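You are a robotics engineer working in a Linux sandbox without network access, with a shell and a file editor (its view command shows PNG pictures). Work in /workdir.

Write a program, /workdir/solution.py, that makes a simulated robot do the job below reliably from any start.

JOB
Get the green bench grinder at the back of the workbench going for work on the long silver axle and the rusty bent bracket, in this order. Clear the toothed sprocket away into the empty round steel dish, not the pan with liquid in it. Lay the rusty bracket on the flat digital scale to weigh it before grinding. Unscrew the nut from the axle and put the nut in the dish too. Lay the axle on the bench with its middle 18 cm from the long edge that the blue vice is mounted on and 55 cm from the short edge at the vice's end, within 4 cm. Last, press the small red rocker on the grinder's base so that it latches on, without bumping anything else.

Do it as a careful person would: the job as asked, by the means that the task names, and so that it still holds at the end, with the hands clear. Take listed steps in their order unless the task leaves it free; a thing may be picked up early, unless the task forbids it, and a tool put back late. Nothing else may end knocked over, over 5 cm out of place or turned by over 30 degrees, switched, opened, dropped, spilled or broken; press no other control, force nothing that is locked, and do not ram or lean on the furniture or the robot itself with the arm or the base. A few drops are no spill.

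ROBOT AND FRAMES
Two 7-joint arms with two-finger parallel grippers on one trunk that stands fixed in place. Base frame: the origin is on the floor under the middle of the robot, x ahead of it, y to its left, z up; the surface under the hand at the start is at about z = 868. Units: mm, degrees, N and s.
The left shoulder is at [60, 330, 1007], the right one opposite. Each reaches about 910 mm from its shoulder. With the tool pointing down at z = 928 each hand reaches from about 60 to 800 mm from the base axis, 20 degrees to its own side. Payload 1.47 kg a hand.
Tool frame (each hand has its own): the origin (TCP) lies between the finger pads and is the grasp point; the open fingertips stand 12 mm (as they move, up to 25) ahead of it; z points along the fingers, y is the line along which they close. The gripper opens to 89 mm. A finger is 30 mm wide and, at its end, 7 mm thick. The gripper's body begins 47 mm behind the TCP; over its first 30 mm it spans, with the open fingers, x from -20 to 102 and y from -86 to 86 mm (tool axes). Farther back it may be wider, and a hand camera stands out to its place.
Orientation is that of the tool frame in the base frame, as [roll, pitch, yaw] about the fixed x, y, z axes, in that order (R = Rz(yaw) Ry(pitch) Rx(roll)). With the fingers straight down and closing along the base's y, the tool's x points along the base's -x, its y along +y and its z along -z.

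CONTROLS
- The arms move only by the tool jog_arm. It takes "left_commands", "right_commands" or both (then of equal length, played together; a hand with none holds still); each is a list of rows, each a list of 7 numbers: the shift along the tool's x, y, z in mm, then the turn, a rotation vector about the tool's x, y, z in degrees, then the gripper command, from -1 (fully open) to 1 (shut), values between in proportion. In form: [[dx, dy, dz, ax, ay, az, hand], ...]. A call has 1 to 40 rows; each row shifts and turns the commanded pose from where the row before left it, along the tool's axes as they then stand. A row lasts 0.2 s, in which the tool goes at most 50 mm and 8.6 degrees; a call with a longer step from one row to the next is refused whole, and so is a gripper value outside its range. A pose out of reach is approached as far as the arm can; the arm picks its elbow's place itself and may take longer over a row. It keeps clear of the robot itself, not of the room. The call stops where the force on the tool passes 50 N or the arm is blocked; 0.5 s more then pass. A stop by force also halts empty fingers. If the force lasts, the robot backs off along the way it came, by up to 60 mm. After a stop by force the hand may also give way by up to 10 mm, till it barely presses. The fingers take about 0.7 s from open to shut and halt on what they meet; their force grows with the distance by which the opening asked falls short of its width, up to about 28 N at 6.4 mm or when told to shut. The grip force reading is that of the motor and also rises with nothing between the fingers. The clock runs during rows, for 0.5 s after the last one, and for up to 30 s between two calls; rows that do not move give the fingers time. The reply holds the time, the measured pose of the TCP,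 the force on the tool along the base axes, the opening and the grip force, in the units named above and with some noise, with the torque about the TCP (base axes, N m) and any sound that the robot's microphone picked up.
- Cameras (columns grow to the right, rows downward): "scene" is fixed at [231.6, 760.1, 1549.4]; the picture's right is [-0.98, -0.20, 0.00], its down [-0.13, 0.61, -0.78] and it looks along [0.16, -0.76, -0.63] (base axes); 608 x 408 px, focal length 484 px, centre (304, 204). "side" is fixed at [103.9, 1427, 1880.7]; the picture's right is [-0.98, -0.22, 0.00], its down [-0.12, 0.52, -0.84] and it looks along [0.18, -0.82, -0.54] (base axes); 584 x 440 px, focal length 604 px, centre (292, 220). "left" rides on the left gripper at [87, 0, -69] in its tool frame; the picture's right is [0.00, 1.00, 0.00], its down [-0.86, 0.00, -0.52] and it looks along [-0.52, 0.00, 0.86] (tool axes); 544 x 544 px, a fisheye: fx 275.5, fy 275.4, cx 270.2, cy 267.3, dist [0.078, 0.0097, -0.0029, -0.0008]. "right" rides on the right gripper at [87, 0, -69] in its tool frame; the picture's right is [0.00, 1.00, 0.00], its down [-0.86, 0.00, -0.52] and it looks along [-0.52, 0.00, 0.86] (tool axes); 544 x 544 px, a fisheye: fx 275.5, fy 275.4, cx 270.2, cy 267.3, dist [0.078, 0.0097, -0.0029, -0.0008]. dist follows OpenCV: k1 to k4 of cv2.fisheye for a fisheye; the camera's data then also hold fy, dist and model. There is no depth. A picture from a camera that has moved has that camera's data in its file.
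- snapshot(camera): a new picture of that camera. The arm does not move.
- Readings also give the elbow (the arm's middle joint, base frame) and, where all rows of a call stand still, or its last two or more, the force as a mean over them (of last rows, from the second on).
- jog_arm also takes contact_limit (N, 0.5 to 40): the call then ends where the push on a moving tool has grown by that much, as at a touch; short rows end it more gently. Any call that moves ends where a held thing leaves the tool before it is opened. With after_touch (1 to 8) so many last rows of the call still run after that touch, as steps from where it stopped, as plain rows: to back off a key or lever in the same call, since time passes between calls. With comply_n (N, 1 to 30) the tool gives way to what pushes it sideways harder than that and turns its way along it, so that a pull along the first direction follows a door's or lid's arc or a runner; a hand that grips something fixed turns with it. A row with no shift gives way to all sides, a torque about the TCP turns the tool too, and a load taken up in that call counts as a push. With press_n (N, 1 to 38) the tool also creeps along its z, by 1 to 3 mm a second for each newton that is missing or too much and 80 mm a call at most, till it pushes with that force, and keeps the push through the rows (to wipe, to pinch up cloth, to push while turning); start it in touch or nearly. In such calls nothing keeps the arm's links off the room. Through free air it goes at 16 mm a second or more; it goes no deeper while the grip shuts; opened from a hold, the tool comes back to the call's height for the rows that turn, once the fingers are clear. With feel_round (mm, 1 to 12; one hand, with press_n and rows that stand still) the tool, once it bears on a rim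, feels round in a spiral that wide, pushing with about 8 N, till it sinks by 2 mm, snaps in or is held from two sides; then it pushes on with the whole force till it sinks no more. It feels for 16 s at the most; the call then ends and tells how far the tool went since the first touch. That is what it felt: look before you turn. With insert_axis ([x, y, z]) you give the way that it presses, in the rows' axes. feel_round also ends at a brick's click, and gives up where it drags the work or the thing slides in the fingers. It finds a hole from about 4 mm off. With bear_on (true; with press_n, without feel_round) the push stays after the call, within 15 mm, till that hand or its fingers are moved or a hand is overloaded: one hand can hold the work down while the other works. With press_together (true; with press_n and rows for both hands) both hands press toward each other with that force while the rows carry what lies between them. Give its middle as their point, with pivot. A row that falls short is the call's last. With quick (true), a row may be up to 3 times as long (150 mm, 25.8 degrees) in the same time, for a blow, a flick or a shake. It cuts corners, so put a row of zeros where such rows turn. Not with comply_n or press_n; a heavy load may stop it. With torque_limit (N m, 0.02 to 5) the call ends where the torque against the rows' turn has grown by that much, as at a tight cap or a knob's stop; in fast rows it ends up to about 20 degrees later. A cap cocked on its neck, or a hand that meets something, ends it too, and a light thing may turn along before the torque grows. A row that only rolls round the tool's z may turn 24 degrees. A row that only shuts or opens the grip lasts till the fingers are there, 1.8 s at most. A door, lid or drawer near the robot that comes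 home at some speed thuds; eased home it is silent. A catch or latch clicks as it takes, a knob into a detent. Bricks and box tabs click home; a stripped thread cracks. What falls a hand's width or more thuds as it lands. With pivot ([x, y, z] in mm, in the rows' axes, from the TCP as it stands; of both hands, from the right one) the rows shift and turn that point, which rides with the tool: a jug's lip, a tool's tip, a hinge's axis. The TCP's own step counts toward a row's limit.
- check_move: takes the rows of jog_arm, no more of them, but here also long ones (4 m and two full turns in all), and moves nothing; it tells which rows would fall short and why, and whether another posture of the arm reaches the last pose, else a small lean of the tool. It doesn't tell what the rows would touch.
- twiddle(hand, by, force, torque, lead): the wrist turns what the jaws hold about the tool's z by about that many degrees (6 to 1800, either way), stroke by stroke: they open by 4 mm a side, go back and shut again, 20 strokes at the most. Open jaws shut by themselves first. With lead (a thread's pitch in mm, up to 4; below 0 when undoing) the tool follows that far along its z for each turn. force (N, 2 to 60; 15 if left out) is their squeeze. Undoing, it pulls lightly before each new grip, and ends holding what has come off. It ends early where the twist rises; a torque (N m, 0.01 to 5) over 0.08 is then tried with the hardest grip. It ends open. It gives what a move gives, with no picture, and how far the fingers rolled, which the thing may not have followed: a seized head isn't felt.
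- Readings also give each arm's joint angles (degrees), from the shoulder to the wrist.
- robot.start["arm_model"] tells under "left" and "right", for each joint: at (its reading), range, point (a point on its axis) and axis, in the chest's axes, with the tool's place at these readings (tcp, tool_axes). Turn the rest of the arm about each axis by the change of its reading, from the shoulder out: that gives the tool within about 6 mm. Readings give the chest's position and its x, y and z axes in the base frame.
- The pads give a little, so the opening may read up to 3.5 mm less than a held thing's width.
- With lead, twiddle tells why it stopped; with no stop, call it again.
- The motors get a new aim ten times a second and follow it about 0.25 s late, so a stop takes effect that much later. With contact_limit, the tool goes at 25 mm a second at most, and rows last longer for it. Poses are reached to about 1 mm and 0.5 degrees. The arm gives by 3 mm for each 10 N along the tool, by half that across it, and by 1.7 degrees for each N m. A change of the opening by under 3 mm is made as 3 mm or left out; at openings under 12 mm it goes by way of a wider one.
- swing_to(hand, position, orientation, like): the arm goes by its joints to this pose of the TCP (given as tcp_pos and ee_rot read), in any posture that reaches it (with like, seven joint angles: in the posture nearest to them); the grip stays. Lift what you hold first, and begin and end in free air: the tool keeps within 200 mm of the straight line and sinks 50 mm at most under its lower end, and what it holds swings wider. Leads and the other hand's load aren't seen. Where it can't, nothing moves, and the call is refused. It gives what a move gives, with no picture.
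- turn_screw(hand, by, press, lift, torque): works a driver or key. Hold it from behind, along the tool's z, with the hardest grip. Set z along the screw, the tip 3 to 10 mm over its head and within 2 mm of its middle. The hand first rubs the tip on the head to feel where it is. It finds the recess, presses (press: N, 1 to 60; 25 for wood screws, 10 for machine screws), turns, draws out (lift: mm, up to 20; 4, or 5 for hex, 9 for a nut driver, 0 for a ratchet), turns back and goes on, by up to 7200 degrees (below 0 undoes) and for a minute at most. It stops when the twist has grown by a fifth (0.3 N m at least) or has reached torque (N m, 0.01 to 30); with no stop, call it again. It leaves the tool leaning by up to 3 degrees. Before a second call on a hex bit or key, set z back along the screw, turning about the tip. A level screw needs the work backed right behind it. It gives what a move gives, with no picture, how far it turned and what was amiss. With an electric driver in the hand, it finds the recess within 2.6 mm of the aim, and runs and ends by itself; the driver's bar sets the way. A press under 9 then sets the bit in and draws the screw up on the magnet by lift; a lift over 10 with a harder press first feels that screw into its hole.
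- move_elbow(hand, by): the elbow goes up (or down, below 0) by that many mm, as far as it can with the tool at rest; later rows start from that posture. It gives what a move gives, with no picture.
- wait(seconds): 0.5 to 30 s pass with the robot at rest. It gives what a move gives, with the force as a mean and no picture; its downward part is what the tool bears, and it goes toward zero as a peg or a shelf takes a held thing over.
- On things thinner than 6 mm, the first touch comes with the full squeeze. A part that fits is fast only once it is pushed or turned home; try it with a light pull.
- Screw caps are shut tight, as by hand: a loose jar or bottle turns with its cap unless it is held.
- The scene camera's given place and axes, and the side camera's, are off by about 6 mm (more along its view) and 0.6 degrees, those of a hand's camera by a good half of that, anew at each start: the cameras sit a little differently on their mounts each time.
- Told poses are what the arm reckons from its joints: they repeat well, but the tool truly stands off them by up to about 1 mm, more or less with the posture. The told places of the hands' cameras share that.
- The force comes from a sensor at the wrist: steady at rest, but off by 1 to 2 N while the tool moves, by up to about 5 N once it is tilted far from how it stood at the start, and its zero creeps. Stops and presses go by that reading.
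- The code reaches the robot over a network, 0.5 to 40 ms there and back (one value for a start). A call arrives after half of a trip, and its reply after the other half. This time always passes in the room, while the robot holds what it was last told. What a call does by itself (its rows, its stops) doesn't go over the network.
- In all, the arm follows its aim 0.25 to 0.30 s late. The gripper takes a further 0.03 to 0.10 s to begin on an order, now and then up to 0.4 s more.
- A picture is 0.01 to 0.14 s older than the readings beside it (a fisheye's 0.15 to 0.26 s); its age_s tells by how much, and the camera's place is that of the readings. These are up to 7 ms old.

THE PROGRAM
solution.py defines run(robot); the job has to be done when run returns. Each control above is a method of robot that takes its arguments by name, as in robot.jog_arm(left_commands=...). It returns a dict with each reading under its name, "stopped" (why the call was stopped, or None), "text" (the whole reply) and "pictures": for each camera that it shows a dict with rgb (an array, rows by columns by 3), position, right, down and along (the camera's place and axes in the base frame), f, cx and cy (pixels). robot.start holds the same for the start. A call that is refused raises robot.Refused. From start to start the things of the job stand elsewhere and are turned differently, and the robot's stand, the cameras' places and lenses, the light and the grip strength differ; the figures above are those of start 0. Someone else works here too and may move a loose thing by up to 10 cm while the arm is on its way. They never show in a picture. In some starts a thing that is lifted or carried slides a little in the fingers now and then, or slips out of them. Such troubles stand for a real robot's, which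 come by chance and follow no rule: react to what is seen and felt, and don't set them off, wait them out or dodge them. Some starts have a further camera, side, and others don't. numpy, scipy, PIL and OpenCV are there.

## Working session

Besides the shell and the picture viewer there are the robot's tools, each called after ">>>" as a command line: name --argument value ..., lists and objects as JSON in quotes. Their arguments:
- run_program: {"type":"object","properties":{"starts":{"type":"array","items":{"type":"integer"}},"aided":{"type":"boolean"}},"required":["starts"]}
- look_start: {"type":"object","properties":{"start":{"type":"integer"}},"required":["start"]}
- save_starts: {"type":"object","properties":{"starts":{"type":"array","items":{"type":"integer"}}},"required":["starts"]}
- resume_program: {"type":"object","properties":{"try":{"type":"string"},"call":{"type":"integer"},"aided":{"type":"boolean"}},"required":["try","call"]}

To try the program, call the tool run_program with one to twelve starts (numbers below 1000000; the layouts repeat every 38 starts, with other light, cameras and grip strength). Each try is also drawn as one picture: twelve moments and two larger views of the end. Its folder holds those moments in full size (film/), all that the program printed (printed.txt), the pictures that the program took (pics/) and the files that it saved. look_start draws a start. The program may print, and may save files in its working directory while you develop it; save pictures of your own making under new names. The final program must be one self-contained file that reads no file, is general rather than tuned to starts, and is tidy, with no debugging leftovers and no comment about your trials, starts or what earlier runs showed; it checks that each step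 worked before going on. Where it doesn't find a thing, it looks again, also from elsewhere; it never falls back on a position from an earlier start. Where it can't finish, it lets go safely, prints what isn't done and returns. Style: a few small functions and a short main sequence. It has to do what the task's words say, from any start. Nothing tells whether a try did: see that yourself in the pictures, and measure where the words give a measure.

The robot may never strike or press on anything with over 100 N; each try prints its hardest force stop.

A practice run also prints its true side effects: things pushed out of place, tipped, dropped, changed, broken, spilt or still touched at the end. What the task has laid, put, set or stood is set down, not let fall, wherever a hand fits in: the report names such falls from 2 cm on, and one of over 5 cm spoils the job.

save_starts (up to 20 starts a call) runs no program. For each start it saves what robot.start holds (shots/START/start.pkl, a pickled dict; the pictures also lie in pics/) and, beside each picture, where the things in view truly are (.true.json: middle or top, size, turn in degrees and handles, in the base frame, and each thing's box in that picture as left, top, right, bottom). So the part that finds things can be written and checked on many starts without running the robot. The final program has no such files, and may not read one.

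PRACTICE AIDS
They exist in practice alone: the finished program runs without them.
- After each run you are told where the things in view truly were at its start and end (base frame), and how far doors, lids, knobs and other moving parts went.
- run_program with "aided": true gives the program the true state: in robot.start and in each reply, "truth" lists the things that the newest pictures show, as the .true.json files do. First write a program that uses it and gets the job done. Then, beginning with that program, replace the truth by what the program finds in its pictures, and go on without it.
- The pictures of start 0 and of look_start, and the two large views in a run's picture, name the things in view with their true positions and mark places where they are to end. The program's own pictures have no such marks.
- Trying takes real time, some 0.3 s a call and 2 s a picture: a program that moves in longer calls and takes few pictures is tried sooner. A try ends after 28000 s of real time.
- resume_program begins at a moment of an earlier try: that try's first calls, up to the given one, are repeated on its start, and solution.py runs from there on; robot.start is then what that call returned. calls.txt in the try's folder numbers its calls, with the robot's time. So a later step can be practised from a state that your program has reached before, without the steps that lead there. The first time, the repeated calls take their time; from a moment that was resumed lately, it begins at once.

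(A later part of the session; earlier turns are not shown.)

```bash
cd /workdir; cat > truth.py <<'E'
import json,glob,pickle,numpy as np
def truth(s):
    T={}
    for f in sorted(glob.glob(f'shots/{s}/pics/*.true.json')):
        for t in json.load(open(f))['things']: T.setdefault(t['name'],t)
    return T
def start(s): return pickle.load(open(f'shots/{s}/start.pkl','rb'))
E
python3 -c "
from truth import *
names=set()
for s in range(38): names|=set(truth(s))
print(names)
for n in sorted(names):
    print('==',n)
    if n in('kitchen scale tare button','vice screw bar','bench grinder wheels','kitchen scale pan'): continue
    for s in range(38):
        t=truth(s).get(n)
        if t: print(s,[int(v) for v in t.get('centre',t.get('top'))],[int(v) for v in t.get('size',[])],t.get('yaw',t.get('axis')),t.get('tilt',''),end=' | ')
    print()
for s in range(38):
    d=start(s); print(s,d['left_tcp_pos'],d['right_tcp_pos'],d['chest position'],d['pictures']['scene']['position'],d['pictures']['scene']['rgb'].shape)
"
```

```text
{'round engine cover', 'kitchen scale', 'kitchen scale tare button', 'red sorting tray', 'bench grinder switch', 'axle nut', 'workbench', 'steel parts dish', 'alloy brake lever', 'kitchen scale pan', 'front wheel axle', 'vice jaw', 'greasy drive sprocket', 'vice screw bar', 'rusty exhaust hanger', 'bench grinder wheels'}
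== alloy brake lever
9 [692, 423, 874] [184, 41, 15] -82.0 0 | 23 [692, 373, 874] [184, 41, 15] -82.0 0 | 
== axle nut
0 [280, 67, 878] [22, 19, 10] 0.0 90 | 1 [430, 17, 878] [22, 19, 10] 0.0 90 | 2 [430, 17, 878] [22, 19, 10] 0.0 90 | 3 [430, 17, 878] [22, 19, 10] 0.0 90 | 4 [280, 67, 878] [22, 19, 10] 0.0 90 | 5 [280, 67, 878] [22, 19, 10] 0.0 90 | 6 [280, 67, 878] [22, 19, 10] 0.0 90 | 7 [280, 67, 878] [22, 19, 10] 0.0 90 | 8 [280, 67, 878] [22, 19, 10] 0.0 90 | 9 [280, 117, 878] [22, 19, 10] 0.0 90 | 10 [280, 117, 878] [22, 19, 10] 0.0 90 | 11 [280, 67, 878] [22, 19, 10] 0.0 90 | 12 [430, 17, 878] [22, 19, 10] 0.0 90 | 13 [280, 117, 878] [22, 19, 10] 0.0 90 | 14 [280, 117, 878] [22, 19, 10] 0.0 90 | 15 [280, 67, 878] [22, 19, 10] 0.0 90 | 16 [280, 117, 878] [22, 19, 10] 0.0 90 | 17 [280, 67, 878] [22, 19, 10] 0.0 90 | 18 [430, 17, 878] [22, 19, 10] 0.0 90 | 19 [430, 17, 878] [22, 19, 10] 0.0 90 | 20 [280, 67, 878] [22, 19, 10] 0.0 90 | 21 [280, 117, 878] [22, 19, 10] 0.0 90 | 22 [280, 67, 878] [22, 19, 10] 0.0 90 | 23 [280, 67, 878] [22, 19, 10] 0.0 90 | 24 [280, 67, 878] [22, 19, 10] 0.0 90 | 25 [280, 67, 878] [22, 19, 10] 0.0 90 | 26 [280, 67, 878] [22, 19, 10] 0.0 90 | 27 [330, 117, 878] [22, 19, 10] 0.0 90 | 28 [430, 17, 878] [22, 19, 10] 0.0 90 | 29 [480, -33, 878] [22, 19, 10] 0.0 90 | 30 [230, 67, 878] [22, 19, 10] 0.0 90 | 31 [230, 67, 878] [22, 19, 10] 0.0 90 | 32 [430, 17, 878] [22, 19, 10] 0.0 90 | 33 [330, 117, 878] [22, 19, 10] 0.0 90 | 34 [280, 117, 878] [22, 19, 10] 0.0 90 | 35 [280, 67, 878] [22, 19, 10] 0.0 90 | 36 [330, 117, 878] [22, 19, 10] 0.0 90 | 37 [280, 67, 878] [22, 19, 10] 0.0 90 | 
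== bench grinder switch
0 [694, -120, 896] [] [0.0, -1.0, 0.0]  | 1 [844, -170, 896] [] [0.0, -1.0, 0.0]  | 2 [844, -170, 896] [] [0.0, -1.0, 0.0]  | 3 [844, -170, 896] [] [0.0, -1.0, 0.0]  | 4 [694, -120, 896] [] [0.0, -1.0, 0.0]  | 5 [694, -120, 896] [] [0.0, -1.0, 0.0]  | 6 [694, -120, 896] [] [0.0, -1.0, 0.0]  | 7 [694, -120, 896] [] [0.0, -1.0, 0.0]  | 8 [694, -120, 896] [] [0.0, -1.0, 0.0]  | 9 [694, -70, 896] [] [0.0, -1.0, 0.0]  | 10 [694, -70, 896] [] [0.0, -1.0, 0.0]  | 11 [694, -120, 896] [] [0.0, -1.0, 0.0]  | 12 [844, -170, 896] [] [0.0, -1.0, 0.0]  | 13 [694, -70, 896] [] [0.0, -1.0, 0.0]  | 14 [694, -70, 896] [] [0.0, -1.0, 0.0]  | 15 [694, -120, 896] [] [0.0, -1.0, 0.0]  | 16 [694, -70, 896] [] [0.0, -1.0, 0.0]  | 17 [694, -120, 896] [] [0.0, -1.0, 0.0]  | 18 [844, -170, 896] [] [0.0, -1.0, 0.0]  | 19 [845, -170, 896] [] [0.0, -1.0, 0.0]  | 20 [695, -120, 896] [] [0.0, -1.0, 0.0]  | 21 [695, -70, 896] [] [0.0, -1.0, 0.0]  | 22 [694, -120, 896] [] [0.0, -1.0, 0.0]  | 23 [695, -120, 896] [] [0.0, -1.0, 0.0]  | 24 [694, -120, 896] [] [0.0, -1.0, 0.0]  | 25 [695, -120, 896] [] [0.0, -1.0, 0.0]  | 26 [694, -120, 896] [] [0.0, -1.0, 0.0]  | 27 [744, -70, 896] [] [0.0, -1.0, 0.0]  | 28 [844, -170, 896] [] [0.0, -1.0, 0.0]  | 29 [894, -220, 896] [] [0.0, -1.0, 0.0]  | 30 [645, -120, 896] [] [0.0, -1.0, 0.0]  | 31 [644, -120, 896] [] [0.0, -1.0, 0.0]  | 32 [844, -170, 896] [] [0.0, -1.0, 0.0]  | 33 [744, -70, 896] [] [0.0, -1.0, 0.0]  | 34 [694, -70, 896] [] [0.0, -1.0, 0.0]  | 35 [695, -120, 896] [] [0.0, -1.0, 0.0]  | 36 [744, -70, 896] [] [0.0, -1.0, 0.0]  | 37 [694, -120, 896] [] [0.0, -1.0, 0.0]  | 
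== bench grinder wheels
== front wheel axle
0 [280, 159, 878] [22, 19, 198] 0.0 90 | 1 [430, 109, 878] [22, 19, 198] 0.0 90 | 2 [430, 109, 878] [22, 19, 198] 0.0 90 | 3 [430, 109, 878] [22, 19, 198] 0.0 90 | 4 [280, 159, 878] [22, 19, 198] 0.0 90 | 5 [280, 159, 878] [22, 19, 198] 0.0 90 | 6 [280, 159, 878] [22, 19, 198] 0.0 90 | 7 [280, 159, 878] [22, 19, 198] 0.0 90 | 8 [280, 159, 878] [22, 19, 198] 0.0 90 | 9 [280, 209, 878] [22, 19, 198] 0.0 90 | 10 [280, 209, 878] [22, 19, 198] 0.0 90 | 11 [280, 159, 878] [22, 19, 198] 0.0 90 | 12 [430, 109, 878] [22, 19, 198] 0.0 90 | 13 [280, 209, 878] [22, 19, 198] 0.0 90 | 14 [280, 209, 878] [22, 19, 198] 0.0 90 | 15 [280, 159, 878] [22, 19, 198] 0.0 90 | 16 [280, 209, 878] [22, 19, 198] 0.0 90 | 17 [280, 159, 878] [22, 19, 198] 0.0 90 | 18 [430, 109, 878] [22, 19, 198] 0.0 90 | 19 [430, 109, 878] [22, 19, 198] 0.0 90 | 20 [280, 159, 878] [22, 19, 198] 0.0 90 | 21 [280, 209, 878] [22, 19, 198] 0.0 90 | 22 [280, 159, 878] [22, 19, 198] 0.0 90 | 23 [280, 159, 878] [22, 19, 198] 0.0 90 | 24 [280, 159, 878] [22, 19, 198] 0.0 90 | 25 [280, 159, 878] [22, 19, 198] 0.0 90 | 26 [280, 159, 878] [22, 19, 198] 0.0 90 | 27 [330, 209, 878] [22, 19, 198] 0.0 90 | 28 [430, 109, 878] [22, 19, 198] 0.0 90 | 29 [480, 59, 878] [22, 19, 198] 0.0 90 | 30 [230, 159, 878] [22, 19, 198] 0.0 90 | 31 [230, 159, 878] [22, 19, 198] 0.0 90 | 32 [430, 109, 878] [22, 19, 198] 0.0 90 | 33 [330, 209, 878] [22, 19, 198] 0.0 90 | 34 [280, 209, 878] [22, 19, 198] 0.0 90 | 35 [280, 159, 878] [22, 19, 198] 0.0 90 | 36 [330, 209, 878] [22, 19, 198] 0.0 90 | 37 [280, 159, 878] [22, 19, 198] 0.0 90 | 
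== greasy drive sprocket
0 [393, 301, 873] [75, 74, 10] 163.0 0 | 1 [461, 265, 873] [75, 74, 10] 7.0 0 | 2 [535, 152, 873] [75, 74, 10] -109.0 0 | 3 [575, 263, 873] [75, 74, 10] -103.0 0 | 4 [390, 13, 873] [75, 74, 10] -10.0 0 | 5 [406, 162, 873] [75, 74, 10] 6.0 0 | 6 [321, 367, 873] [75, 74, 10] -100.0 0 | 7 [400, 231, 873] [75, 74, 10] 174.0 0 | 8 [369, 249, 873] [75, 74, 10] 21.0 0 | 9 [358, 375, 873] [75, 74, 10] 52.0 0 | 10 [423, 422, 873] [75, 74, 10] -160.0 0 | 11 [378, 375, 873] [75, 74, 10] -58.0 0 | 12 [524, 243, 873] [75, 74, 10] 126.0 0 | 13 [376, 318, 873] [75, 74, 10] -175.0 0 | 14 [352, 232, 873] [75, 74, 10] -69.0 0 | 15 [371, 191, 873] [75, 74, 10] 117.0 0 | 16 [371, 299, 873] [75, 74, 10] -170.0 0 | 17 [328, 375, 873] [75, 74, 10] 74.0 0 | 18 [562, 301, 873] [75, 74, 10] -114.0 0 | 19 [524, 294, 873] [75, 74, 10] 167.0 0 | 20 [401, 164, 873] [75, 74, 10] 146.0 0 | 21 [293, 400, 873] [75, 74, 10] -161.0 0 | 22 [382, 294, 873] [75, 74, 10] 13.0 0 | 23 [273, 334, 873] [75, 74, 10] 7.0 0 | 24 [381, 155, 873] [75, 74, 10] 155.0 0 | 25 [400, 348, 873] [75, 74, 10] 106.0 0 | 26 [401, 286, 873] [75, 74, 10] -51.0 0 | 27 [436, 340, 873] [75, 74, 10] -3.0 0 | 28 [534, 242, 873] [75, 74, 10] 101.0 0 | 29 [474, 254, 873] [75, 74, 10] 178.0 0 | 30 [326, 312, 873] [75, 74, 10] -128.0 0 | 31 [314, 310, 873] [75, 74, 10] 104.0 0 | 32 [551, 210, 873] [75, 74, 10] 105.0 0 | 33 [435, 329, 873] [75, 74, 10] 6.0 0 | 34 [416, 419, 873] [75, 74, 10] -7.0 0 | 35 [360, 261, 873] [75, 74, 10] 71.0 0 | 36 [424, 268, 873] [75, 74, 10] 115.0 0 | 37 [352, 210, 873] [75, 74, 10] -107.0 0 | 
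== kitchen scale
0 [580, 170, 877] [170, 220, 18] -90.0 0 | 4 [580, 170, 877] [170, 220, 18] -90.0 0 | 5 [580, 170, 877] [170, 220, 18] -90.0 0 | 6 [580, 170, 877] [170, 220, 18] -90.0 0 | 7 [580, 170, 877] [170, 220, 18] -90.0 0 | 8 [580, 170, 877] [170, 220, 18] -90.0 0 | 9 [580, 220, 877] [170, 220, 18] -90.0 0 | 10 [580, 220, 877] [170, 220, 18] -90.0 0 | 11 [580, 170, 877] [170, 220, 18] -90.0 0 | 13 [580, 220, 877] [170, 220, 18] -90.0 0 | 14 [580, 220, 877] [170, 220, 18] -90.0 0 | 15 [580, 170, 877] [170, 220, 18] -90.0 0 | 16 [580, 220, 877] [170, 220, 18] -90.0 0 | 17 [580, 170, 877] [170, 220, 18] -90.0 0 | 20 [580, 170, 877] [170, 220, 18] -90.0 0 | 21 [580, 220, 877] [170, 220, 18] -90.0 0 | 22 [580, 170, 877] [170, 220, 18] -90.0 0 | 23 [580, 170, 877] [170, 220, 18] -90.0 0 | 24 [580, 170, 877] [170, 220, 18] -90.0 0 | 25 [580, 170, 877] [170, 220, 18] -90.0 0 | 26 [580, 170, 877] [170, 220, 18] -90.0 0 | 27 [630, 220, 877] [170, 220, 18] -90.0 0 | 30 [530, 170, 877] [170, 220, 18] -90.0 0 | 31 [530, 170, 877] [170, 220, 18] -90.0 0 | 34 [580, 220, 877] [170, 220, 18] -90.0 0 | 35 [580, 170, 877] [170, 220, 18] -90.0 0 | 36 [630, 220, 877] [170, 220, 18] -90.0 0 | 37 [580, 170, 877] [170, 220, 18] -90.0 0 | 
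== kitchen scale pan
== kitchen scale tare button
== red sorting tray
14 [470, -520, 978] [116, 116, 36] -90.0 0 | 
== round engine cover
6 [572, 414, 877] [133, 129, 18] -70.0 0 | 8 [572, 414, 877] [133, 129, 18] -70.0 0 | 9 [572, 464, 877] [133, 129, 18] -70.0 0 | 10 [572, 464, 877] [133, 129, 18] -70.0 0 | 11 [572, 414, 877] [133, 129, 18] -70.0 0 | 15 [572, 414, 877] [133, 129, 18] -70.0 0 | 20 [572, 414, 877] [133, 129, 18] -70.0 0 | 23 [572, 414, 877] [133, 129, 18] -70.0 0 | 25 [572, 414, 877] [133, 129, 18] -70.0 0 | 27 [622, 464, 877] [133, 129, 18] -70.0 0 | 30 [522, 414, 877] [133, 129, 18] -70.0 0 | 31 [522, 414, 877] [133, 129, 18] -70.0 0 | 35 [572, 414, 877] [133, 129, 18] -70.0 0 | 
== rusty exhaust hanger
0 [539, -166, 885] [120, 32, 35] 162.0 0 | 1 [591, -269, 885] [120, 32, 35] -71.0 0 | 2 [788, -161, 885] [120, 32, 35] -174.0 0 | 3 [635, -45, 885] [120, 32, 35] -87.0 0 | 4 [603, -66, 885] [120, 32, 35] 113.0 0 | 5 [676, -128, 885] [120, 32, 35] -85.0 0 | 6 [617, -38, 885] [120, 32, 35] 80.0 0 | 7 [610, -152, 885] [120, 32, 35] -48.0 0 | 8 [443, -221, 885] [120, 32, 35] 92.0 0 | 9 [595, 40, 885] [120, 32, 35] 118.0 0 | 10 [550, 57, 885] [120, 32, 35] 99.0 0 | 11 [449, -225, 885] [120, 32, 35] 117.0 0 | 12 [671, -204, 885] [120, 32, 35] -46.0 0 | 13 [594, -152, 885] [120, 32, 35] 102.0 0 | 14 [613, -229, 885] [120, 32, 35] -140.0 0 | 15 [595, -216, 885] [120, 32, 35] 13.0 0 | 16 [425, -135, 885] [120, 32, 35] -108.0 0 | 17 [614, -81, 885] [120, 32, 35] -72.0 0 | 18 [663, -243, 885] [120, 32, 35] -171.0 0 | 19 [681, -134, 885] [120, 32, 35] 142.0 0 | 20 [552, -89, 885] [120, 32, 35] 152.0 0 | 21 [578, -213, 885] [120, 32, 35] -131.0 0 | 22 [569, -230, 885] [120, 32, 35] 137.0 0 | 23 [568, -129, 885] [120, 32, 35] 92.0 0 | 24 [612, -151, 885] [120, 32, 35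] -105.0 0 | 25 [621, -90, 885] [120, 32, 35] -45.0 0 | 26 [542, -57, 885] [120, 32, 35] 107.0 0 | 27 [620, -33, 885] [120, 32, 35] 116.0 0 | 28 [712, -229, 885] [120, 32, 35] 60.0 0 | 29 [800, -260, 885] [120, 32, 35] 64.0 0 | 30 [467, -228, 885] [120, 32, 35] -65.0 0 | 31 [408, -199, 885] [120, 32, 35] 1.0 0 | 32 [698, -56, 885] [120, 32, 35] 116.0 0 | 33 [526, 0, 885] [120, 32, 35] -27.0 0 | 34 [522, -157, 885] [120, 32, 35] 103.0 0 | 35 [492, -244, 885] [120, 32, 35] 176.0 0 | 36 [499, -193, 885] [120, 32, 35] -82.0 0 | 37 [666, -22, 885] [120, 32, 35] -171.0 0 | 
== steel parts dish
0 [419, -12, 889] [150, 146, 42] 173.0 0 | 1 [698, -103, 889] [150, 146, 42] 86.0 0 | 2 [568, -61, 889] [150, 146, 42] -97.0 0 | 3 [530, -50, 889] [150, 146, 42] -90.0 0 | 4 [462, -233, 889] [150, 146, 42] 178.0 0 | 5 [380, 0, 889] [150, 146, 42] -90.0 0 | 6 [478, -94, 889] [150, 146, 42] -83.0 0 | 7 [427, -20, 889] [150, 146, 42] 73.0 0 | 8 [597, -115, 889] [150, 146, 42] -127.0 0 | 9 [380, 50, 889] [150, 146, 42] -90.0 0 | 10 [380, 50, 889] [150, 146, 42] -90.0 0 | 11 [401, -19, 889] [150, 146, 42] 6.0 0 | 12 [530, -50, 889] [150, 146, 42] -90.0 0 | 13 [380, 50, 889] [150, 146, 42] -90.0 0 | 14 [483, -44, 889] [150, 146, 42] 41.0 0 | 15 [530, -34, 889] [150, 146, 42] -68.0 0 | 16 [380, 50, 889] [150, 146, 42] -90.0 0 | 17 [479, -197, 889] [150, 146, 42] 180.0 0 | 18 [546, -63, 889] [150, 146, 42] 0.0 0 | 19 [530, -50, 889] [150, 146, 42] -90.0 0 | 20 [380, 0, 889] [150, 146, 42] -90.0 0 | 21 [534, -3, 889] [150, 146, 42] -118.0 0 | 22 [561, -68, 889] [150, 146, 42] 7.0 0 | 23 [380, 0, 889] [150, 146, 42] -90.0 0 | 24 [453, -215, 889] [150, 146, 42] -142.0 0 | 25 [380, 0, 889] [150, 146, 42] -90.0 0 | 26 [380, 0, 889] [150, 146, 42] -90.0 0 | 27 [452, 27, 889] [150, 146, 42] 85.0 0 | 28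 [530, -50, 889] [150, 146, 42] -90.0 0 | 29 [619, -127, 889] [150, 146, 42] 84.0 0 | 30 [509, -37, 889] [150, 146, 42] -156.0 0 | 31 [330, 0, 889] [150, 146, 42] -90.0 0 | 32 [530, -50, 889] [150, 146, 42] -90.0 0 | 33 [526, -145, 889] [150, 146, 42] 16.0 0 | 34 [556, 21, 889] [150, 146, 42] -77.0 0 | 35 [577, -39, 889] [150, 146, 42] -27.0 0 | 36 [550, 20, 889] [150, 146, 42] 5.0 0 | 37 [380, 0, 889] [150, 146, 42] -90.0 0 | 
== vice jaw
0 [250, -170, 938] [] [-1.0, 0.0, 0.0]  | 1 [400, -220, 938] [] [-1.0, 0.0, 0.0]  | 2 [400, -220, 938] [] [-1.0, 0.0, 0.0]  | 3 [400, -220, 938] [] [-1.0, 0.0, 0.0]  | 4 [250, -170, 938] [] [-1.0, 0.0, 0.0]  | 5 [250, -170, 938] [] [-1.0, 0.0, 0.0]  | 6 [250, -170, 938] [] [-1.0, 0.0, 0.0]  | 7 [250, -170, 938] [] [-1.0, 0.0, 0.0]  | 8 [250, -170, 938] [] [-1.0, 0.0, 0.0]  | 9 [250, -120, 938] [] [-1.0, 0.0, 0.0]  | 10 [250, -120, 938] [] [-1.0, 0.0, 0.0]  | 11 [250, -170, 938] [] [-1.0, 0.0, 0.0]  | 12 [400, -220, 938] [] [-1.0, 0.0, 0.0]  | 13 [250, -120, 938] [] [-1.0, 0.0, 0.0]  | 14 [250, -120, 938] [] [-1.0, 0.0, 0.0]  | 15 [250, -170, 938] [] [-1.0, 0.0, 0.0]  | 16 [250, -120, 938] [] [-1.0, 0.0, 0.0]  | 17 [250, -170, 938] [] [-1.0, 0.0, 0.0]  | 18 [400, -220, 938] [] [-1.0, 0.0, 0.0]  | 19 [400, -220, 938] [] [-1.0, 0.0, 0.0]  | 20 [250, -170, 938] [] [-1.0, 0.0, 0.0]  | 21 [250, -120, 938] [] [-1.0, 0.0, 0.0]  | 22 [250, -170, 938] [] [-1.0, 0.0, 0.0]  | 23 [250, -170, 938] [] [-1.0, 0.0, 0.0]  | 24 [250, -170, 938] [] [-1.0, 0.0, 0.0]  | 25 [250, -170, 938] [] [-1.0, 0.0, 0.0]  | 26 [250, -170, 938] [] [-1.0, 0.0, 0.0]  | 27 [300, -120, 938] [] [-1.0, 0.0, 0.0]  | 28 [400, -220, 938] [] [-1.0, 0.0, 0.0]  | 29 [450, -270, 938] [] [-1.0, 0.0, 0.0]  | 30 [200, -170, 938] [] [-1.0, 0.0, 0.0]  | 31 [200, -170, 938] [] [-1.0, 0.0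, 0.0]  | 32 [400, -220, 938] [] [-1.0, 0.0, 0.0]  | 33 [300, -120, 938] [] [-1.0, 0.0, 0.0]  | 34 [250, -120, 938] [] [-1.0, 0.0, 0.0]  | 35 [250, -170, 938] [] [-1.0, 0.0, 0.0]  | 36 [300, -120, 938] [] [-1.0, 0.0, 0.0]  | 37 [250, -170, 938] [] [-1.0, 0.0, 0.0]  | 
== vice screw bar
== workbench
0 [600, 547, 868] [1775, 720] -90.0  | 1 [750, 497, 868] [1775, 720] -90.0  | 2 [750, 497, 868] [1775, 720] -90.0  | 3 [750, 497, 868] [1775, 720] -90.0  | 4 [600, 547, 868] [1775, 720] -90.0  | 5 [600, 547, 868] [1775, 720] -90.0  | 6 [600, 547, 868] [1775, 720] -90.0  | 7 [600, 547, 868] [1775, 720] -90.0  | 8 [600, 547, 868] [1775, 720] -90.0  | 9 [600, 597, 868] [1775, 720] -90.0  | 10 [600, 597, 868] [1775, 720] -90.0  | 11 [600, 547, 868] [1775, 720] -90.0  | 12 [750, 497, 868] [1775, 720] -90.0  | 13 [600, 597, 868] [1775, 720] -90.0  | 14 [600, 597, 868] [1775, 720] -90.0  | 15 [600, 547, 868] [1775, 720] -90.0  | 16 [600, 597, 868] [1775, 720] -90.0  | 17 [600, 547, 868] [1775, 720] -90.0  | 18 [750, 497, 868] [1775, 720] -90.0  | 19 [750, 498, 868] [1775, 720] -90.0  | 20 [600, 548, 868] [1775, 720] -90.0  | 21 [600, 598, 868] [1775, 720] -90.0  | 22 [600, 547, 868] [1775, 720] -90.0  | 23 [600, 548, 868] [1775, 720] -90.0  | 24 [600, 547, 868] [1775, 720] -90.0  | 25 [600, 548, 868] [1775, 720] -90.0  | 26 [600, 547, 868] [1775, 720] -90.0  | 27 [650, 597, 868] [1775, 720] -90.0  | 28 [750, 497, 868] [1775, 720] -90.0  | 29 [800, 447, 868] [1775, 720] -90.0  | 30 [550, 548, 868] [1775, 720] -90.0  | 31 [550, 547, 868] [1775, 720] -90.0  | 32 [750, 497, 868] [1775, 720] -90.0  | 33 [650, 597, 868] [1775, 720] -90.0  | 34 [600, 597, 868] [1775, 720] -90.0  | 35 [600, 548, 868] [1775, 720] -90.0  | 36 [650, 597, 868] [1775, 720] -90.0  | 37 [600, 547, 868] [1775, 720]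 -90.0  | 
0 [354.5, 166.1, 1229.2] [365.6, -138.7, 1123.7] [-0.1, 0.0, 1007.0] [ 231.6  760.1 1549.4] (408, 608, 3)
1 [361.3, 150.8, 1196.8] [356.2, -162.9, 1125.3] [0.0, -0.1, 1006.9] [ 920.7 -500.4 1623.9] (408, 608, 3)
2 [357.3, 160.3, 1230.9] [357.5, -160.0, 1185.0] [-0.1, -0.0, 1007.0] [ 786.7 -406.6 1751.9] (408, 608, 3)
3 [350.5, 175.6, 1139.5] [363.6, -145.3, 1174.6] [0.0, -0.0, 1006.9] [ 730.  -677.2 1445.7] (408, 608, 3)
4 [364.9, 143.2, 1208.0] [369.1, -130.6, 1207.2] [-0.0, -0.1, 1007.0] [ 565.   682.3 1441.4] (408, 608, 3)
5 [361.0, 151.8, 1220.0] [380.4, -92.2, 1222.1] [-0.1, -0.1, 1006.9] [ 785.9  360.  1735.8] (408, 608, 3)
6 [347.2, 181.8, 1133.2] [484.8, -93.7, 1141.0] [0.0, 0.0, 1007.0] [ 644.8  670.2 1651.5] (408, 608, 3)
7 [343.1, 189.3, 1193.0] [364.8, -141.3, 1129.5] [0.0, -0.1, 1007.1] [ 751.5 -607.5 1439.1] (408, 608, 3)
8 [336.2, 201.2, 1176.0] [370.6, -126.3, 1199.6] [-0.1, 0.1, 1006.9] [ 530.3  678.6 1566.6] (408, 608, 3)
9 [423.5, 349.6, 1127.6] [317.9, -39.2, 1179.4] [-0.2, -0.1, 1007.0] [ 811.9  362.5 1739.5] (408, 608, 3)
10 [404.3, 318.3, 1200.9] [462.0, -21.1, 1121.2] [-0.1, -0.2, 1007.1] [ 666.   774.2 1581.6] (408, 608, 3)
11 [337.2, 199.3, 1171.5] [384.9, -73.5, 1150.9] [-0.1, 0.0, 1007.0] [ 368.1  731.3 1572.4] (408, 608, 3)
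12 [368.5, 133.0, 1184.2] [360.6, -153.2, 1130.9] [-0.0, -0.2, 1007.0] [ 813.7 -369.2 1731.1] (408, 608, 3)
13 [303.6, 247.2, 1226.6] [386.6, -63.3, 1172.6] [-0.0, -0.0, 1006.9] [ 494.7  780.8 1511.8] (408, 608, 3)
14 [353.1, 169.0, 1193.2] [375.9, -110.9, 1131.5] [0.1, -0.0, 1007.2] [ 803.5 -379.8 1704.4] (408, 608, 3)
15 [339.6, 194.4, 1188.2] [366.1, -138.0, 1200.9] [0.1, 0.0, 1007.1] [ 845.9  713.6 1887.1] (408, 608, 3)
16 [338.9, 196.5, 1205.4] [384.5, -72.9, 1128.9] [-0.0, -0.0, 1007.1] [ 249.3 1069.4 1659.5] (408, 608, 3)
17 [332.2, 207.2, 1216.3] [379.1, -96.2, 1130.5] [-0.1, -0.1, 1007.0] [ 605.4  709.6 1575.8] (408, 608, 3)
18 [360.7, 153.8, 1200.8] [353.3, -168.7, 1170.4] [0.3, 0.2, 1007.0] [ 701.3  733.1 1514.5] (408, 608, 3)
19 [346.1, 183.4, 1136.9] [376.1, -110.4, 1220.9] [-0.2, -0.2, 1006.8] [ 574.2 -524.  1693.3] (408, 608, 3)
20 [339.7, 195.3, 1170.7] [373.0, -118.2, 1123.2] [0.1, -0.0, 1006.9] [ 668.8 -563.7 1522. ] (408, 608, 3)
21 [312.9, 236.0, 1188.0] [319.3, -33.8, 1167.5] [-0.1, -0.0, 1007.1] [ 784.6  558.5 1696.6] (408, 608, 3)
22 [342.8, 188.4, 1221.8] [381.4, -87.3, 1217.8] [-0.0, -0.0, 1006.9] [ 337.5  765.9 2023.4] (408, 608, 3)
23 [375.3, 271.4, 1130.7] [373.9, -116.8, 1207.7] [-0.0, -0.0, 1006.9] [ 775.9 -268.1 1708.8] (408, 608, 3)
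24 [356.4, 161.9, 1224.9] [370.0, -129.4, 1214.4] [-0.0, 0.1, 1006.9] [ 779.  -409.  1668.2] (408, 608, 3)
25 [340.2, 194.0, 1161.7] [382.0, -86.6, 1226.3] [-0.2, 0.0, 1007.0] [ 818.5  442.9 1729.7] (408, 608, 3)
26 [351.0, 172.9, 1192.7] [371.7, -122.3, 1229.4] [-0.0, -0.2, 1006.8] [ 805.6  787.7 1944.3] (408, 608, 3)
27 [368.2, 280.5, 1172.9] [379.1, -98.3, 1204.2] [0.2, -0.0, 1007.1] [ 465.4  820.1 1535.5] (408, 608, 3)
28 [362.0, 149.5, 1194.8] [350.7, -174.3, 1207.7] [0.2, 0.1, 1007.2] [ 312.5  573.  1627. ] (408, 608, 3)
29 [377.5, 104.8, 1214.9] [334.2, -203.3, 1224.8] [0.0, -0.1, 1006.9] [ 686.7 -728.4 1563.2] (408, 608, 3)
30 [335.2, 202.0, 1203.2] [381.7, -89.5, 1185.0] [-0.0, 0.1, 1007.1] [ 585.1  665.3 1540.6] (408, 608, 3)
31 [330.9, 209.2, 1153.8] [382.6, -84.9, 1144.4] [0.0, -0.1, 1006.9] [ 501.8 -643.4 1465.9] (408, 608, 3)
32 [340.3, 193.3, 1202.1] [367.0, -135.9, 1155.4] [0.3, 0.0, 1007.1] [ 987.4  415.7 1648.6] (408, 608, 3)
33 [311.5, 237.0, 1217.8] [376.3, -108.5, 1142.8] [0.1, 0.0, 1007.1] [ 746.8  692.3 1483.3] (408, 608, 3)
34 [331.8, 208.0, 1223.0] [319.3, -27.9, 1222.8] [0.1, -0.0, 1007.0] [ 483.3 -599.5 1499.2] (408, 608, 3)
35 [346.0, 182.7, 1145.8] [381.8, -85.5, 1140.5] [0.2, 0.2, 1007.0] [ 472.3  917.8 1804.8] (408, 608, 3)
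36 [334.2, 204.5, 1137.7] [380.1, -94.0, 1229.0] [-0.1, -0.0, 1007.0] [ 795.7 -358.2 1667.5] (408, 608, 3)
37 [351.3, 173.4, 1228.5] [369.7, -129.4, 1186.6] [0.0, 0.3, 1007.0] [ 670.6 -552.8 1547.6] (408, 608, 3)
```

```bash
cd /workdir; mkdir -p v; cat > mont.py <<'E'
import sys,cv2,numpy as np
def mont(files,out,cols=3,w=None,labels=None):
    ims=[cv2.imread(f) if isinstance(f,str) else f for f in files]
    if w: ims=[cv2.resize(i,(w,int(i.shape[0]*w/i.shape[1])),interpolation=cv2.INTER_AREA if w<i.shape[1] else cv2.INTER_CUBIC) for i in ims]
    H=max(i.shape[0] for i in ims);W=max(i.shape[1] for i in ims)
    rows=(len(ims)+cols-1)//cols
    M=np.zeros((H*rows,W*cols,3),np.uint8)
    for k,i in enumerate(ims):
        r,c=divmod(k,cols);M[r*H:r*H+i.shape[0],c*W:c*W+i.shape[1]]=i
        if labels: cv2.putText(M,str(labels[k]),(c*W+4,r*H+18),0,0.6,(0,255,255),2)
    cv2.imwrite(out,M)
E
python3 -c "
from mont import *
S=[1,2,5,8,16,29]
mont([f'shots/{s}/pics/000_scene.png' for s in S],'v/a.png',3,labels=S)
mont([f'shots/{s}/pics/000_right.png' for s in S],'v/b.png',3,labels=S)
"
```

```text
(no output)
```

View /workdir/v/a.png

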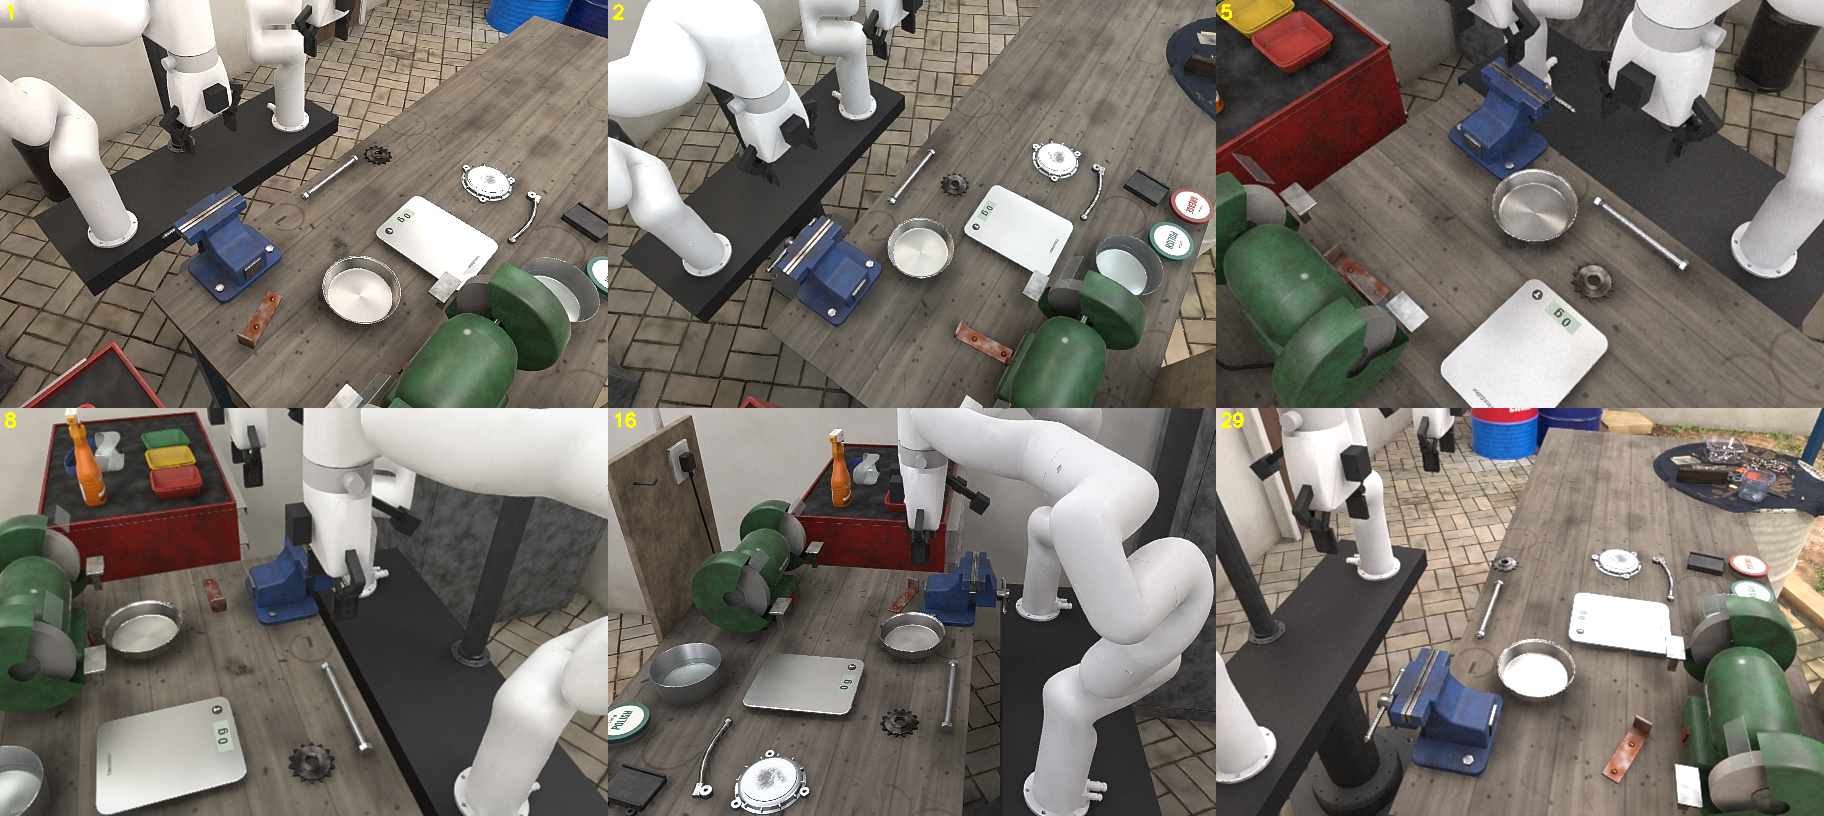

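View /workdir/v/b.png

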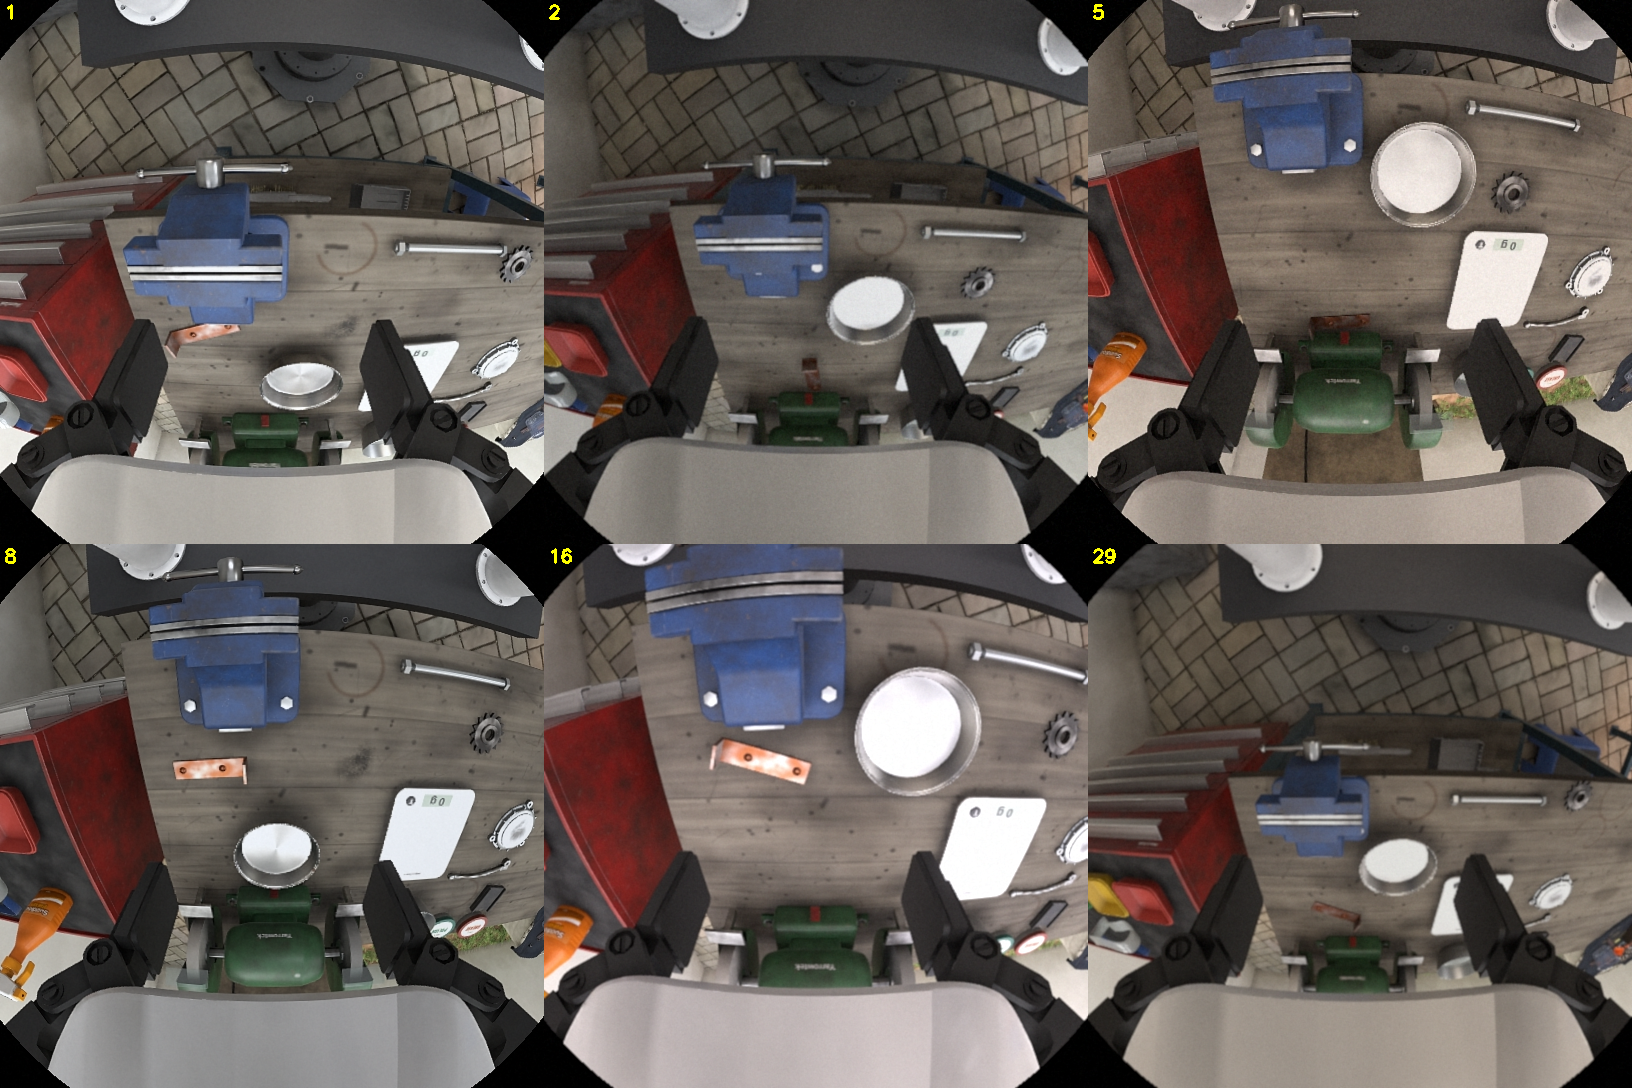

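```bash
cd /workdir; cat > lib0.py <<'E'
import numpy as np, cv2, time, pickle
from scipy.spatial.transform import Rotation as Rot
def unit(v): v=np.asarray(v,float); return v/np.linalg.norm(v)
def frame(z,x):
    z=unit(z); x=np.asarray(x,float); x=unit(x-z*(x@z)); return np.column_stack([x,np.cross(z,x),z])
def down(yaw=0,tilt=0):
    return Rot.from_euler('z',yaw,degrees=True).as_matrix()@Rot.from_euler('y',-tilt,degrees=True).as_matrix()@np.diag([-1.,1,-1])
class Bot:
    def __init__(s,robot):
        s.r=robot; s.last=robot.start; s.grip={'left':-1,'right':-1}; s.n=0
    def pose(s,h):
        return np.array(s.last[h+'_tcp_pos'],float),Rot.from_euler('xyz',s.last[h+'_ee_rot'],degrees=True).as_matrix()
    def rows(s,h,p,R,step=40,turn=8):
        p0,R0=s.pose(h); p=np.asarray(p,float); R=R0 if R is None else R
        rv=Rot.from_matrix(R0.T@R).as_rotvec()
        n=max(1,int(np.ceil(max(np.linalg.norm(p-p0)/step,np.degrees(np.linalg.norm(rv))/turn))))
        out=[]
        for i in range(n):
            Ri=R0@Rot.from_rotvec(rv*i/n).as_matrix()
            out.append([*(Ri.T@(p-p0)/n),*np.degrees(rv/n),s.grip[h]])
        return [[float(v) for v in r] for r in out]
    def jog(s,h,rows,**k):
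        t=time.time()
        s.last=s.r.jog_arm(**{h+'_commands':rows},**k)
        return s.last
    def move(s,h,p,R=None,step=40,turn=8,**k):
        rows=s.rows(h,p,R,step,turn)
        for i in range(0,len(rows),40):
            s.jog(h,rows[i:i+40],**k)
            if s.last['stopped']: break
        q,Q=s.pose(h)
        print('move',h,np.round(p,1),'err',np.round(q-p,1),'rot',0 if R is None else round(np.degrees(Rot.from_matrix(Q.T@R).magnitude()),1),'F',s.last[h+'_wrist_force'],'J',s.last[h+'_joint angles'],s.last['stopped'] or '',flush=True)
    def hand(s,h,g,n=1):
        s.grip[h]=float(g); s.jog(h,[[0,0,0,0,0,0,float(g)]]*n); print('hand',h,g,s.last[h+'_width'],s.last[h+'_grasp_force'])
    def snap(s,c,name=None):
        r=s.r.snapshot(camera=c); s.last={**s.last,**r}; p=r['pictures'][c]
        if name:
            d={k:p[k] for k in p}; d['reading']={k:v for k,v in r.items() if k not in('pictures','text')}
            pickle.dump(d,open(name+'.pkl','wb')); cv2.imwrite(name+'.png',p['rgb'][...,::-1])
        return p
def things(rep): return {t['name']:t for t in rep['truth']}
E
cat > exp1.py <<'E'
def run(robot):
    b=Bot(robot); T=things(robot.start)
    print([m for m in dir(robot) if not m.startswith('_')])
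    t=time.time(); b.move('left',[354,250,1150],down()); print(time.time()-t); print(b.last['text']); print(list(b.last), list(b.last.get('pictures',{})))
    t=time.time(); b.snap('left','l0'); print(time.time()-t); print(b.last['text'])
    sp=np.array(T['greasy drive sprocket']['centre'])
    b.move('left',sp+[40,0,70],down()); b.snap('left','spr1')
    b.move('left',sp+[0,0,40],down()); b.snap('left','spr2')
    ax=np.array(T['axle nut']['centre'])
    b.move('left',ax+[40,92,100],down()); b.snap('left','ax1')
    b.move('left',ax+[40,30,45],down()); b.snap('left','ax2')
    b.move('left',ax+[40,170,45],down()); b.snap('left','ax3')
    b.move('left',[400,180,920],down())
    for g in (-1,-0.75,-0.5,-0.25,0,0.25,0.5,0.75,1):
        b.hand('left',g); b.snap('left','g%d'%(g*100))
        b.move('left',[400,180,900],down())
        b.move('left',[400,180,870],down(),step=2,contact_limit=3)
        print('touch',b.last['left_width'],b.last['left_tcp_pos'],b.last['left_wrist_force'])
        b.move('left',[400,180,905],down())
    print(b.last['text'])
    b.move('left',[354,300,1150],down())
    br=np.array(T['rusty exhaust hanger']['centre'])
    b.move('right',br+[30,0,130],down()); b.snap('right','br1')
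    b.move('right',br+[0,0,80],down()); b.snap('right','br2')
    sw=np.array(T['bench grinder switch']['centre'])
    b.move('right',sw+[-110,0,130],down(0,25)); b.snap('right','sw1')
    b.move('right',sw+[-70,0,80],down(0,25)); b.snap('right','sw2'); b.snap('scene','sc1'); b.snap('side','sd1')
    b.move('right',sw+[-150,0,170],down(0,0))
    b.move('right',sw+[-150,0,170],down(-90,0)); b.snap('right','sw3'); b.snap('scene','sc2'); b.snap('side','sd2')
E
cat lib0.py exp1.py > solution.py
```

```text
(no output)
```

>>> run_program --starts '[0]' --aided true

```text
start 0: the program ran to its end; ended at 64 s after 74 calls; force stops 0; side effects: none; picture: runs/003_start0/film.png
truly, at the start (base frame, mm): greasy drive sprocket middle [393.0, 301.0, 873.0], turned 163.0 degrees; steel parts dish middle [419.0, -12.0, 889.0], turned 173.0 degrees; rusty exhaust hanger middle [539.0, -166.0, 885.0], turned 162.0 degrees; kitchen scale pan top [598.0, 170.0, 886.0], turned -90.0 degrees; front wheel axle middle [280.0, 159.0, 878.0], turned 0.0 degrees; workbench top [600.0, 547.0, 868.0], turned -90.0 degrees; bench grinder switch middle [694.0, -120.0, 896.0], turned to -7.0 degrees (shut -7.0, open 7.0); vice jaw middle [250.0, -170.0, 938.0], slid to 0.0 (shut 0.0, open 80.0); vice screw bar middle [175.0, -170.0, 914.0], turned to 0.0 degrees (shut 0.0, open 200.0); axle nut middle [280.0, 67.0, 878.0], turned 0.0 degrees; kitchen scale tare button middle [494.0, 115.0, 887.0], slid to -0.0 (shut 0.0, open 2.0); kitchen scale middle [580.0, 170.0, 877.0], turned -90.0 degrees; bench grinder wheels middle [770.0, -120.0, 993.0], turned to 0.0 degrees (shut 0.0, open 180.0)
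truly, at the end (base frame, mm): greasy drive sprocket middle [393.0, 301.0, 873.0], turned 163.0 degrees; steel parts dish middle [419.0, -12.0, 889.0], turned 173.0 degrees; rusty exhaust hanger middle [539.0, -166.0, 885.0], turned 162.0 degrees; kitchen scale pan top [598.0, 170.0, 886.0], turned -90.0 degrees; front wheel axle middle [280.0, 159.0, 878.0], turned 0.0 degrees; workbench top [600.0, 547.0, 868.0], turned -90.0 degrees; bench grinder switch middle [694.0, -120.0, 896.0], turned to -7.0 degrees (shut -7.0, open 7.0); bench grinder wheels middle [770.0, -120.0, 993.0], turned to 0.0 degrees (shut 0.0, open 180.0); kitchen scale tare button middle [494.0, 115.0, 887.0], slid to -0.0 (shut 0.0, open 2.0); vice jaw middle [250.0, -170.0, 938.0], slid to 0.0 (shut 0.0, open 80.0); kitchen scale middle [580.0, 170.0, 877.0], turned -90.0 degrees; axle nut middle [280.0, 67.0, 878.0], turned 0.0 degrees; round engine cover middle [572.0, 414.0, 877.0], turned -70.0 degrees; bench grinder cord middle [922.0, -188.0, 978.0]; vice screw bar middle [175.0, -170.0, 914.0], turned to 0.0 degrees (shut 0.0, open 200.0); bench grinder plug middle [948.0, -200.0, 1208.0], turned -90.0 degrees
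truly, parts that move: bench grinder switch turns from -7 (shut) to 7 (open) degrees: -7 at the start, -7 to -7 on the way, -7 at the end; vice jaw slides from 0 (shut) to 80 (open) mm: 0 at the start, 0 to 0 on the way, 0 at the end; vice screw bar turns from 0 (shut) to 200 (open) degrees: 0 at the start, 0 to 0 on the way, 0 at the end; kitchen scale tare button slides from 0 (shut) to 2 (open) mm: -0 at the start, -0 to -0 on the way, -0 at the end; bench grinder wheels turns from 0 (shut) to 180 (open) degrees: 0 at the start, 0 to 0 on the way, 0 at the end; degreaser spray bottle trigger turns from 0 (shut) to 20 (open) degrees: -0 at the start, -0 to -0 on the way, -0 at the end
as much as was asked; the commanded pose now lies on the row's line, as far along as the tool got
touch 10.8 [400.5, 180.5, 893.1] [-0.1, 0.3, 0.5]
move left [400 180 905] err [-0.1  0.1  0.4] rot 0.4 F [0.0, 0.2, 0.0] J [42.3, -15.3, -18.1, 142.9, -5.8, 51.5, -151.7] 
hand left 1 0.0 23.1
move left [400 180 900] err [ 0.5 -1.2 -0.1] rot 0.3 F [0.2, 0.0, 0.0] J [42.4, -14.3, -18.0, 142.9, -6.0, 50.7, -151.3] 
move left [400 180 870] err [-0.3 -0.1 22.5] rot 0.3 F [-0.4, 0.3, 0.5] J [42.4, -13.4, -18.3, 143.4, -5.4, 49.8, -152.0] stopped in row 5 (left hand): the force on the tool changed by as much as was asked; the commanded pose now lies on the row's line, as far along as the tool got
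touch 0.0 [399.7, 179.9, 892.5] [-0.4, 0.3, 0.5]
move left [400 180 905] err [ 0.6  0.1 -0.2] rot 0.3 F [0.1, 0.0, -0.2] J [42.2, -14.8, -17.9, 142.5, -6.1, 51.7, -151.4] 
time: 49.6
left_tcp_pos: [400.6, 180.1, 904.8]
left_ee_rot: [179.8, 0.2, 179.9]
left_wrist_force: [0.1, 0.0, -0.2]
left_moment: [0.0, 0.02, -0.01]
left_width: 0.0
left_grasp_force: 22.8
left_joint angles: [42.2, -14.8, -17.9, 142.5, -6.1, 51.7, -151.4]
left_elbow: [50.9, 360.0, 1303.3]
right_tcp_pos: [365.6, -138.8, 1123.7]
right_ee_rot: [180.0, 0.0, 180.0]
right_wrist_force: [0.1, 0.1, 0.0]
right_moment: [-0.02, 0.01, 0.0]
right_width: 88.8
right_grasp_force: 0.0
right_joint angles: [64.1, -24.3, -24.1, 112.3, -9.7, 90.1, -138.1]
right_elbow: [46.0, -408.0, 1293.9]
left joints allow a turn about the tool's z of: [70.0, -340.0]
chest position: [-0.1, 0.0, 1007.0]
chest axes: [[1.0, 0.0, 0.0], [0.0, 1.0, 0.0], [0.0, 0.0, 1.0]]
move left [ 354  300 1150] err [-0.8  0.4 -0.9] rot 0.5 F [0.1, 0.0, -0.2] J [36.6, -35.7, -19.0, 116.2, -11.0, 97.6, -160.2] 
move right [ 569. -166. 1015.] err [ 0.1 -0.1  0.9] rot 0.0 F [-0.1, -0.1, 0.0] J [52.8, 14.1, -39.8, 94.9, 9.3, 74.4, -168.6] 
move right [ 539. -166.  965.] err [ 0.  -0.6 -0.5] rot 0.0 F [-0.1, 0.1, 0.2] J [55.1, 9.0, -38.5, 108.7, 6.2, 64.4, -165.7] 
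move right [ 584. -120. 1026.] err [ 0.5  0.5 -0.4] rot 0.2 F [-0.1, 0.1, -0.1] J [60.5, 1.3, -36.0, 114.2, -13.9, 42.9, -146.8] 
move right [ 624. -120.  976.] err [-0.1  0.5  1.5] rot 0.2 F [-0.3, -0.1, -0.2] J [60.0, 12.7, -39.5, 111.8, -2.4, 35.0, -155.4] 
move right [ 544. -120. 1066.] err [-0.3 -0.5 -1.3] rot 0.2 F [-0.2, -0.1, 0.1] J [55.5, 11.5, -36.4, 89.2, 6.7, 81.4, -161.3] 
move right [ 544. -120. 1066.] err [ 0.5  0.1 -0.7] rot 0.2 F [0.1, 0.0, 0.2] J [62.9, 13.6, -45.7, 88.3, 9.6, 82.4, -73.3]
```

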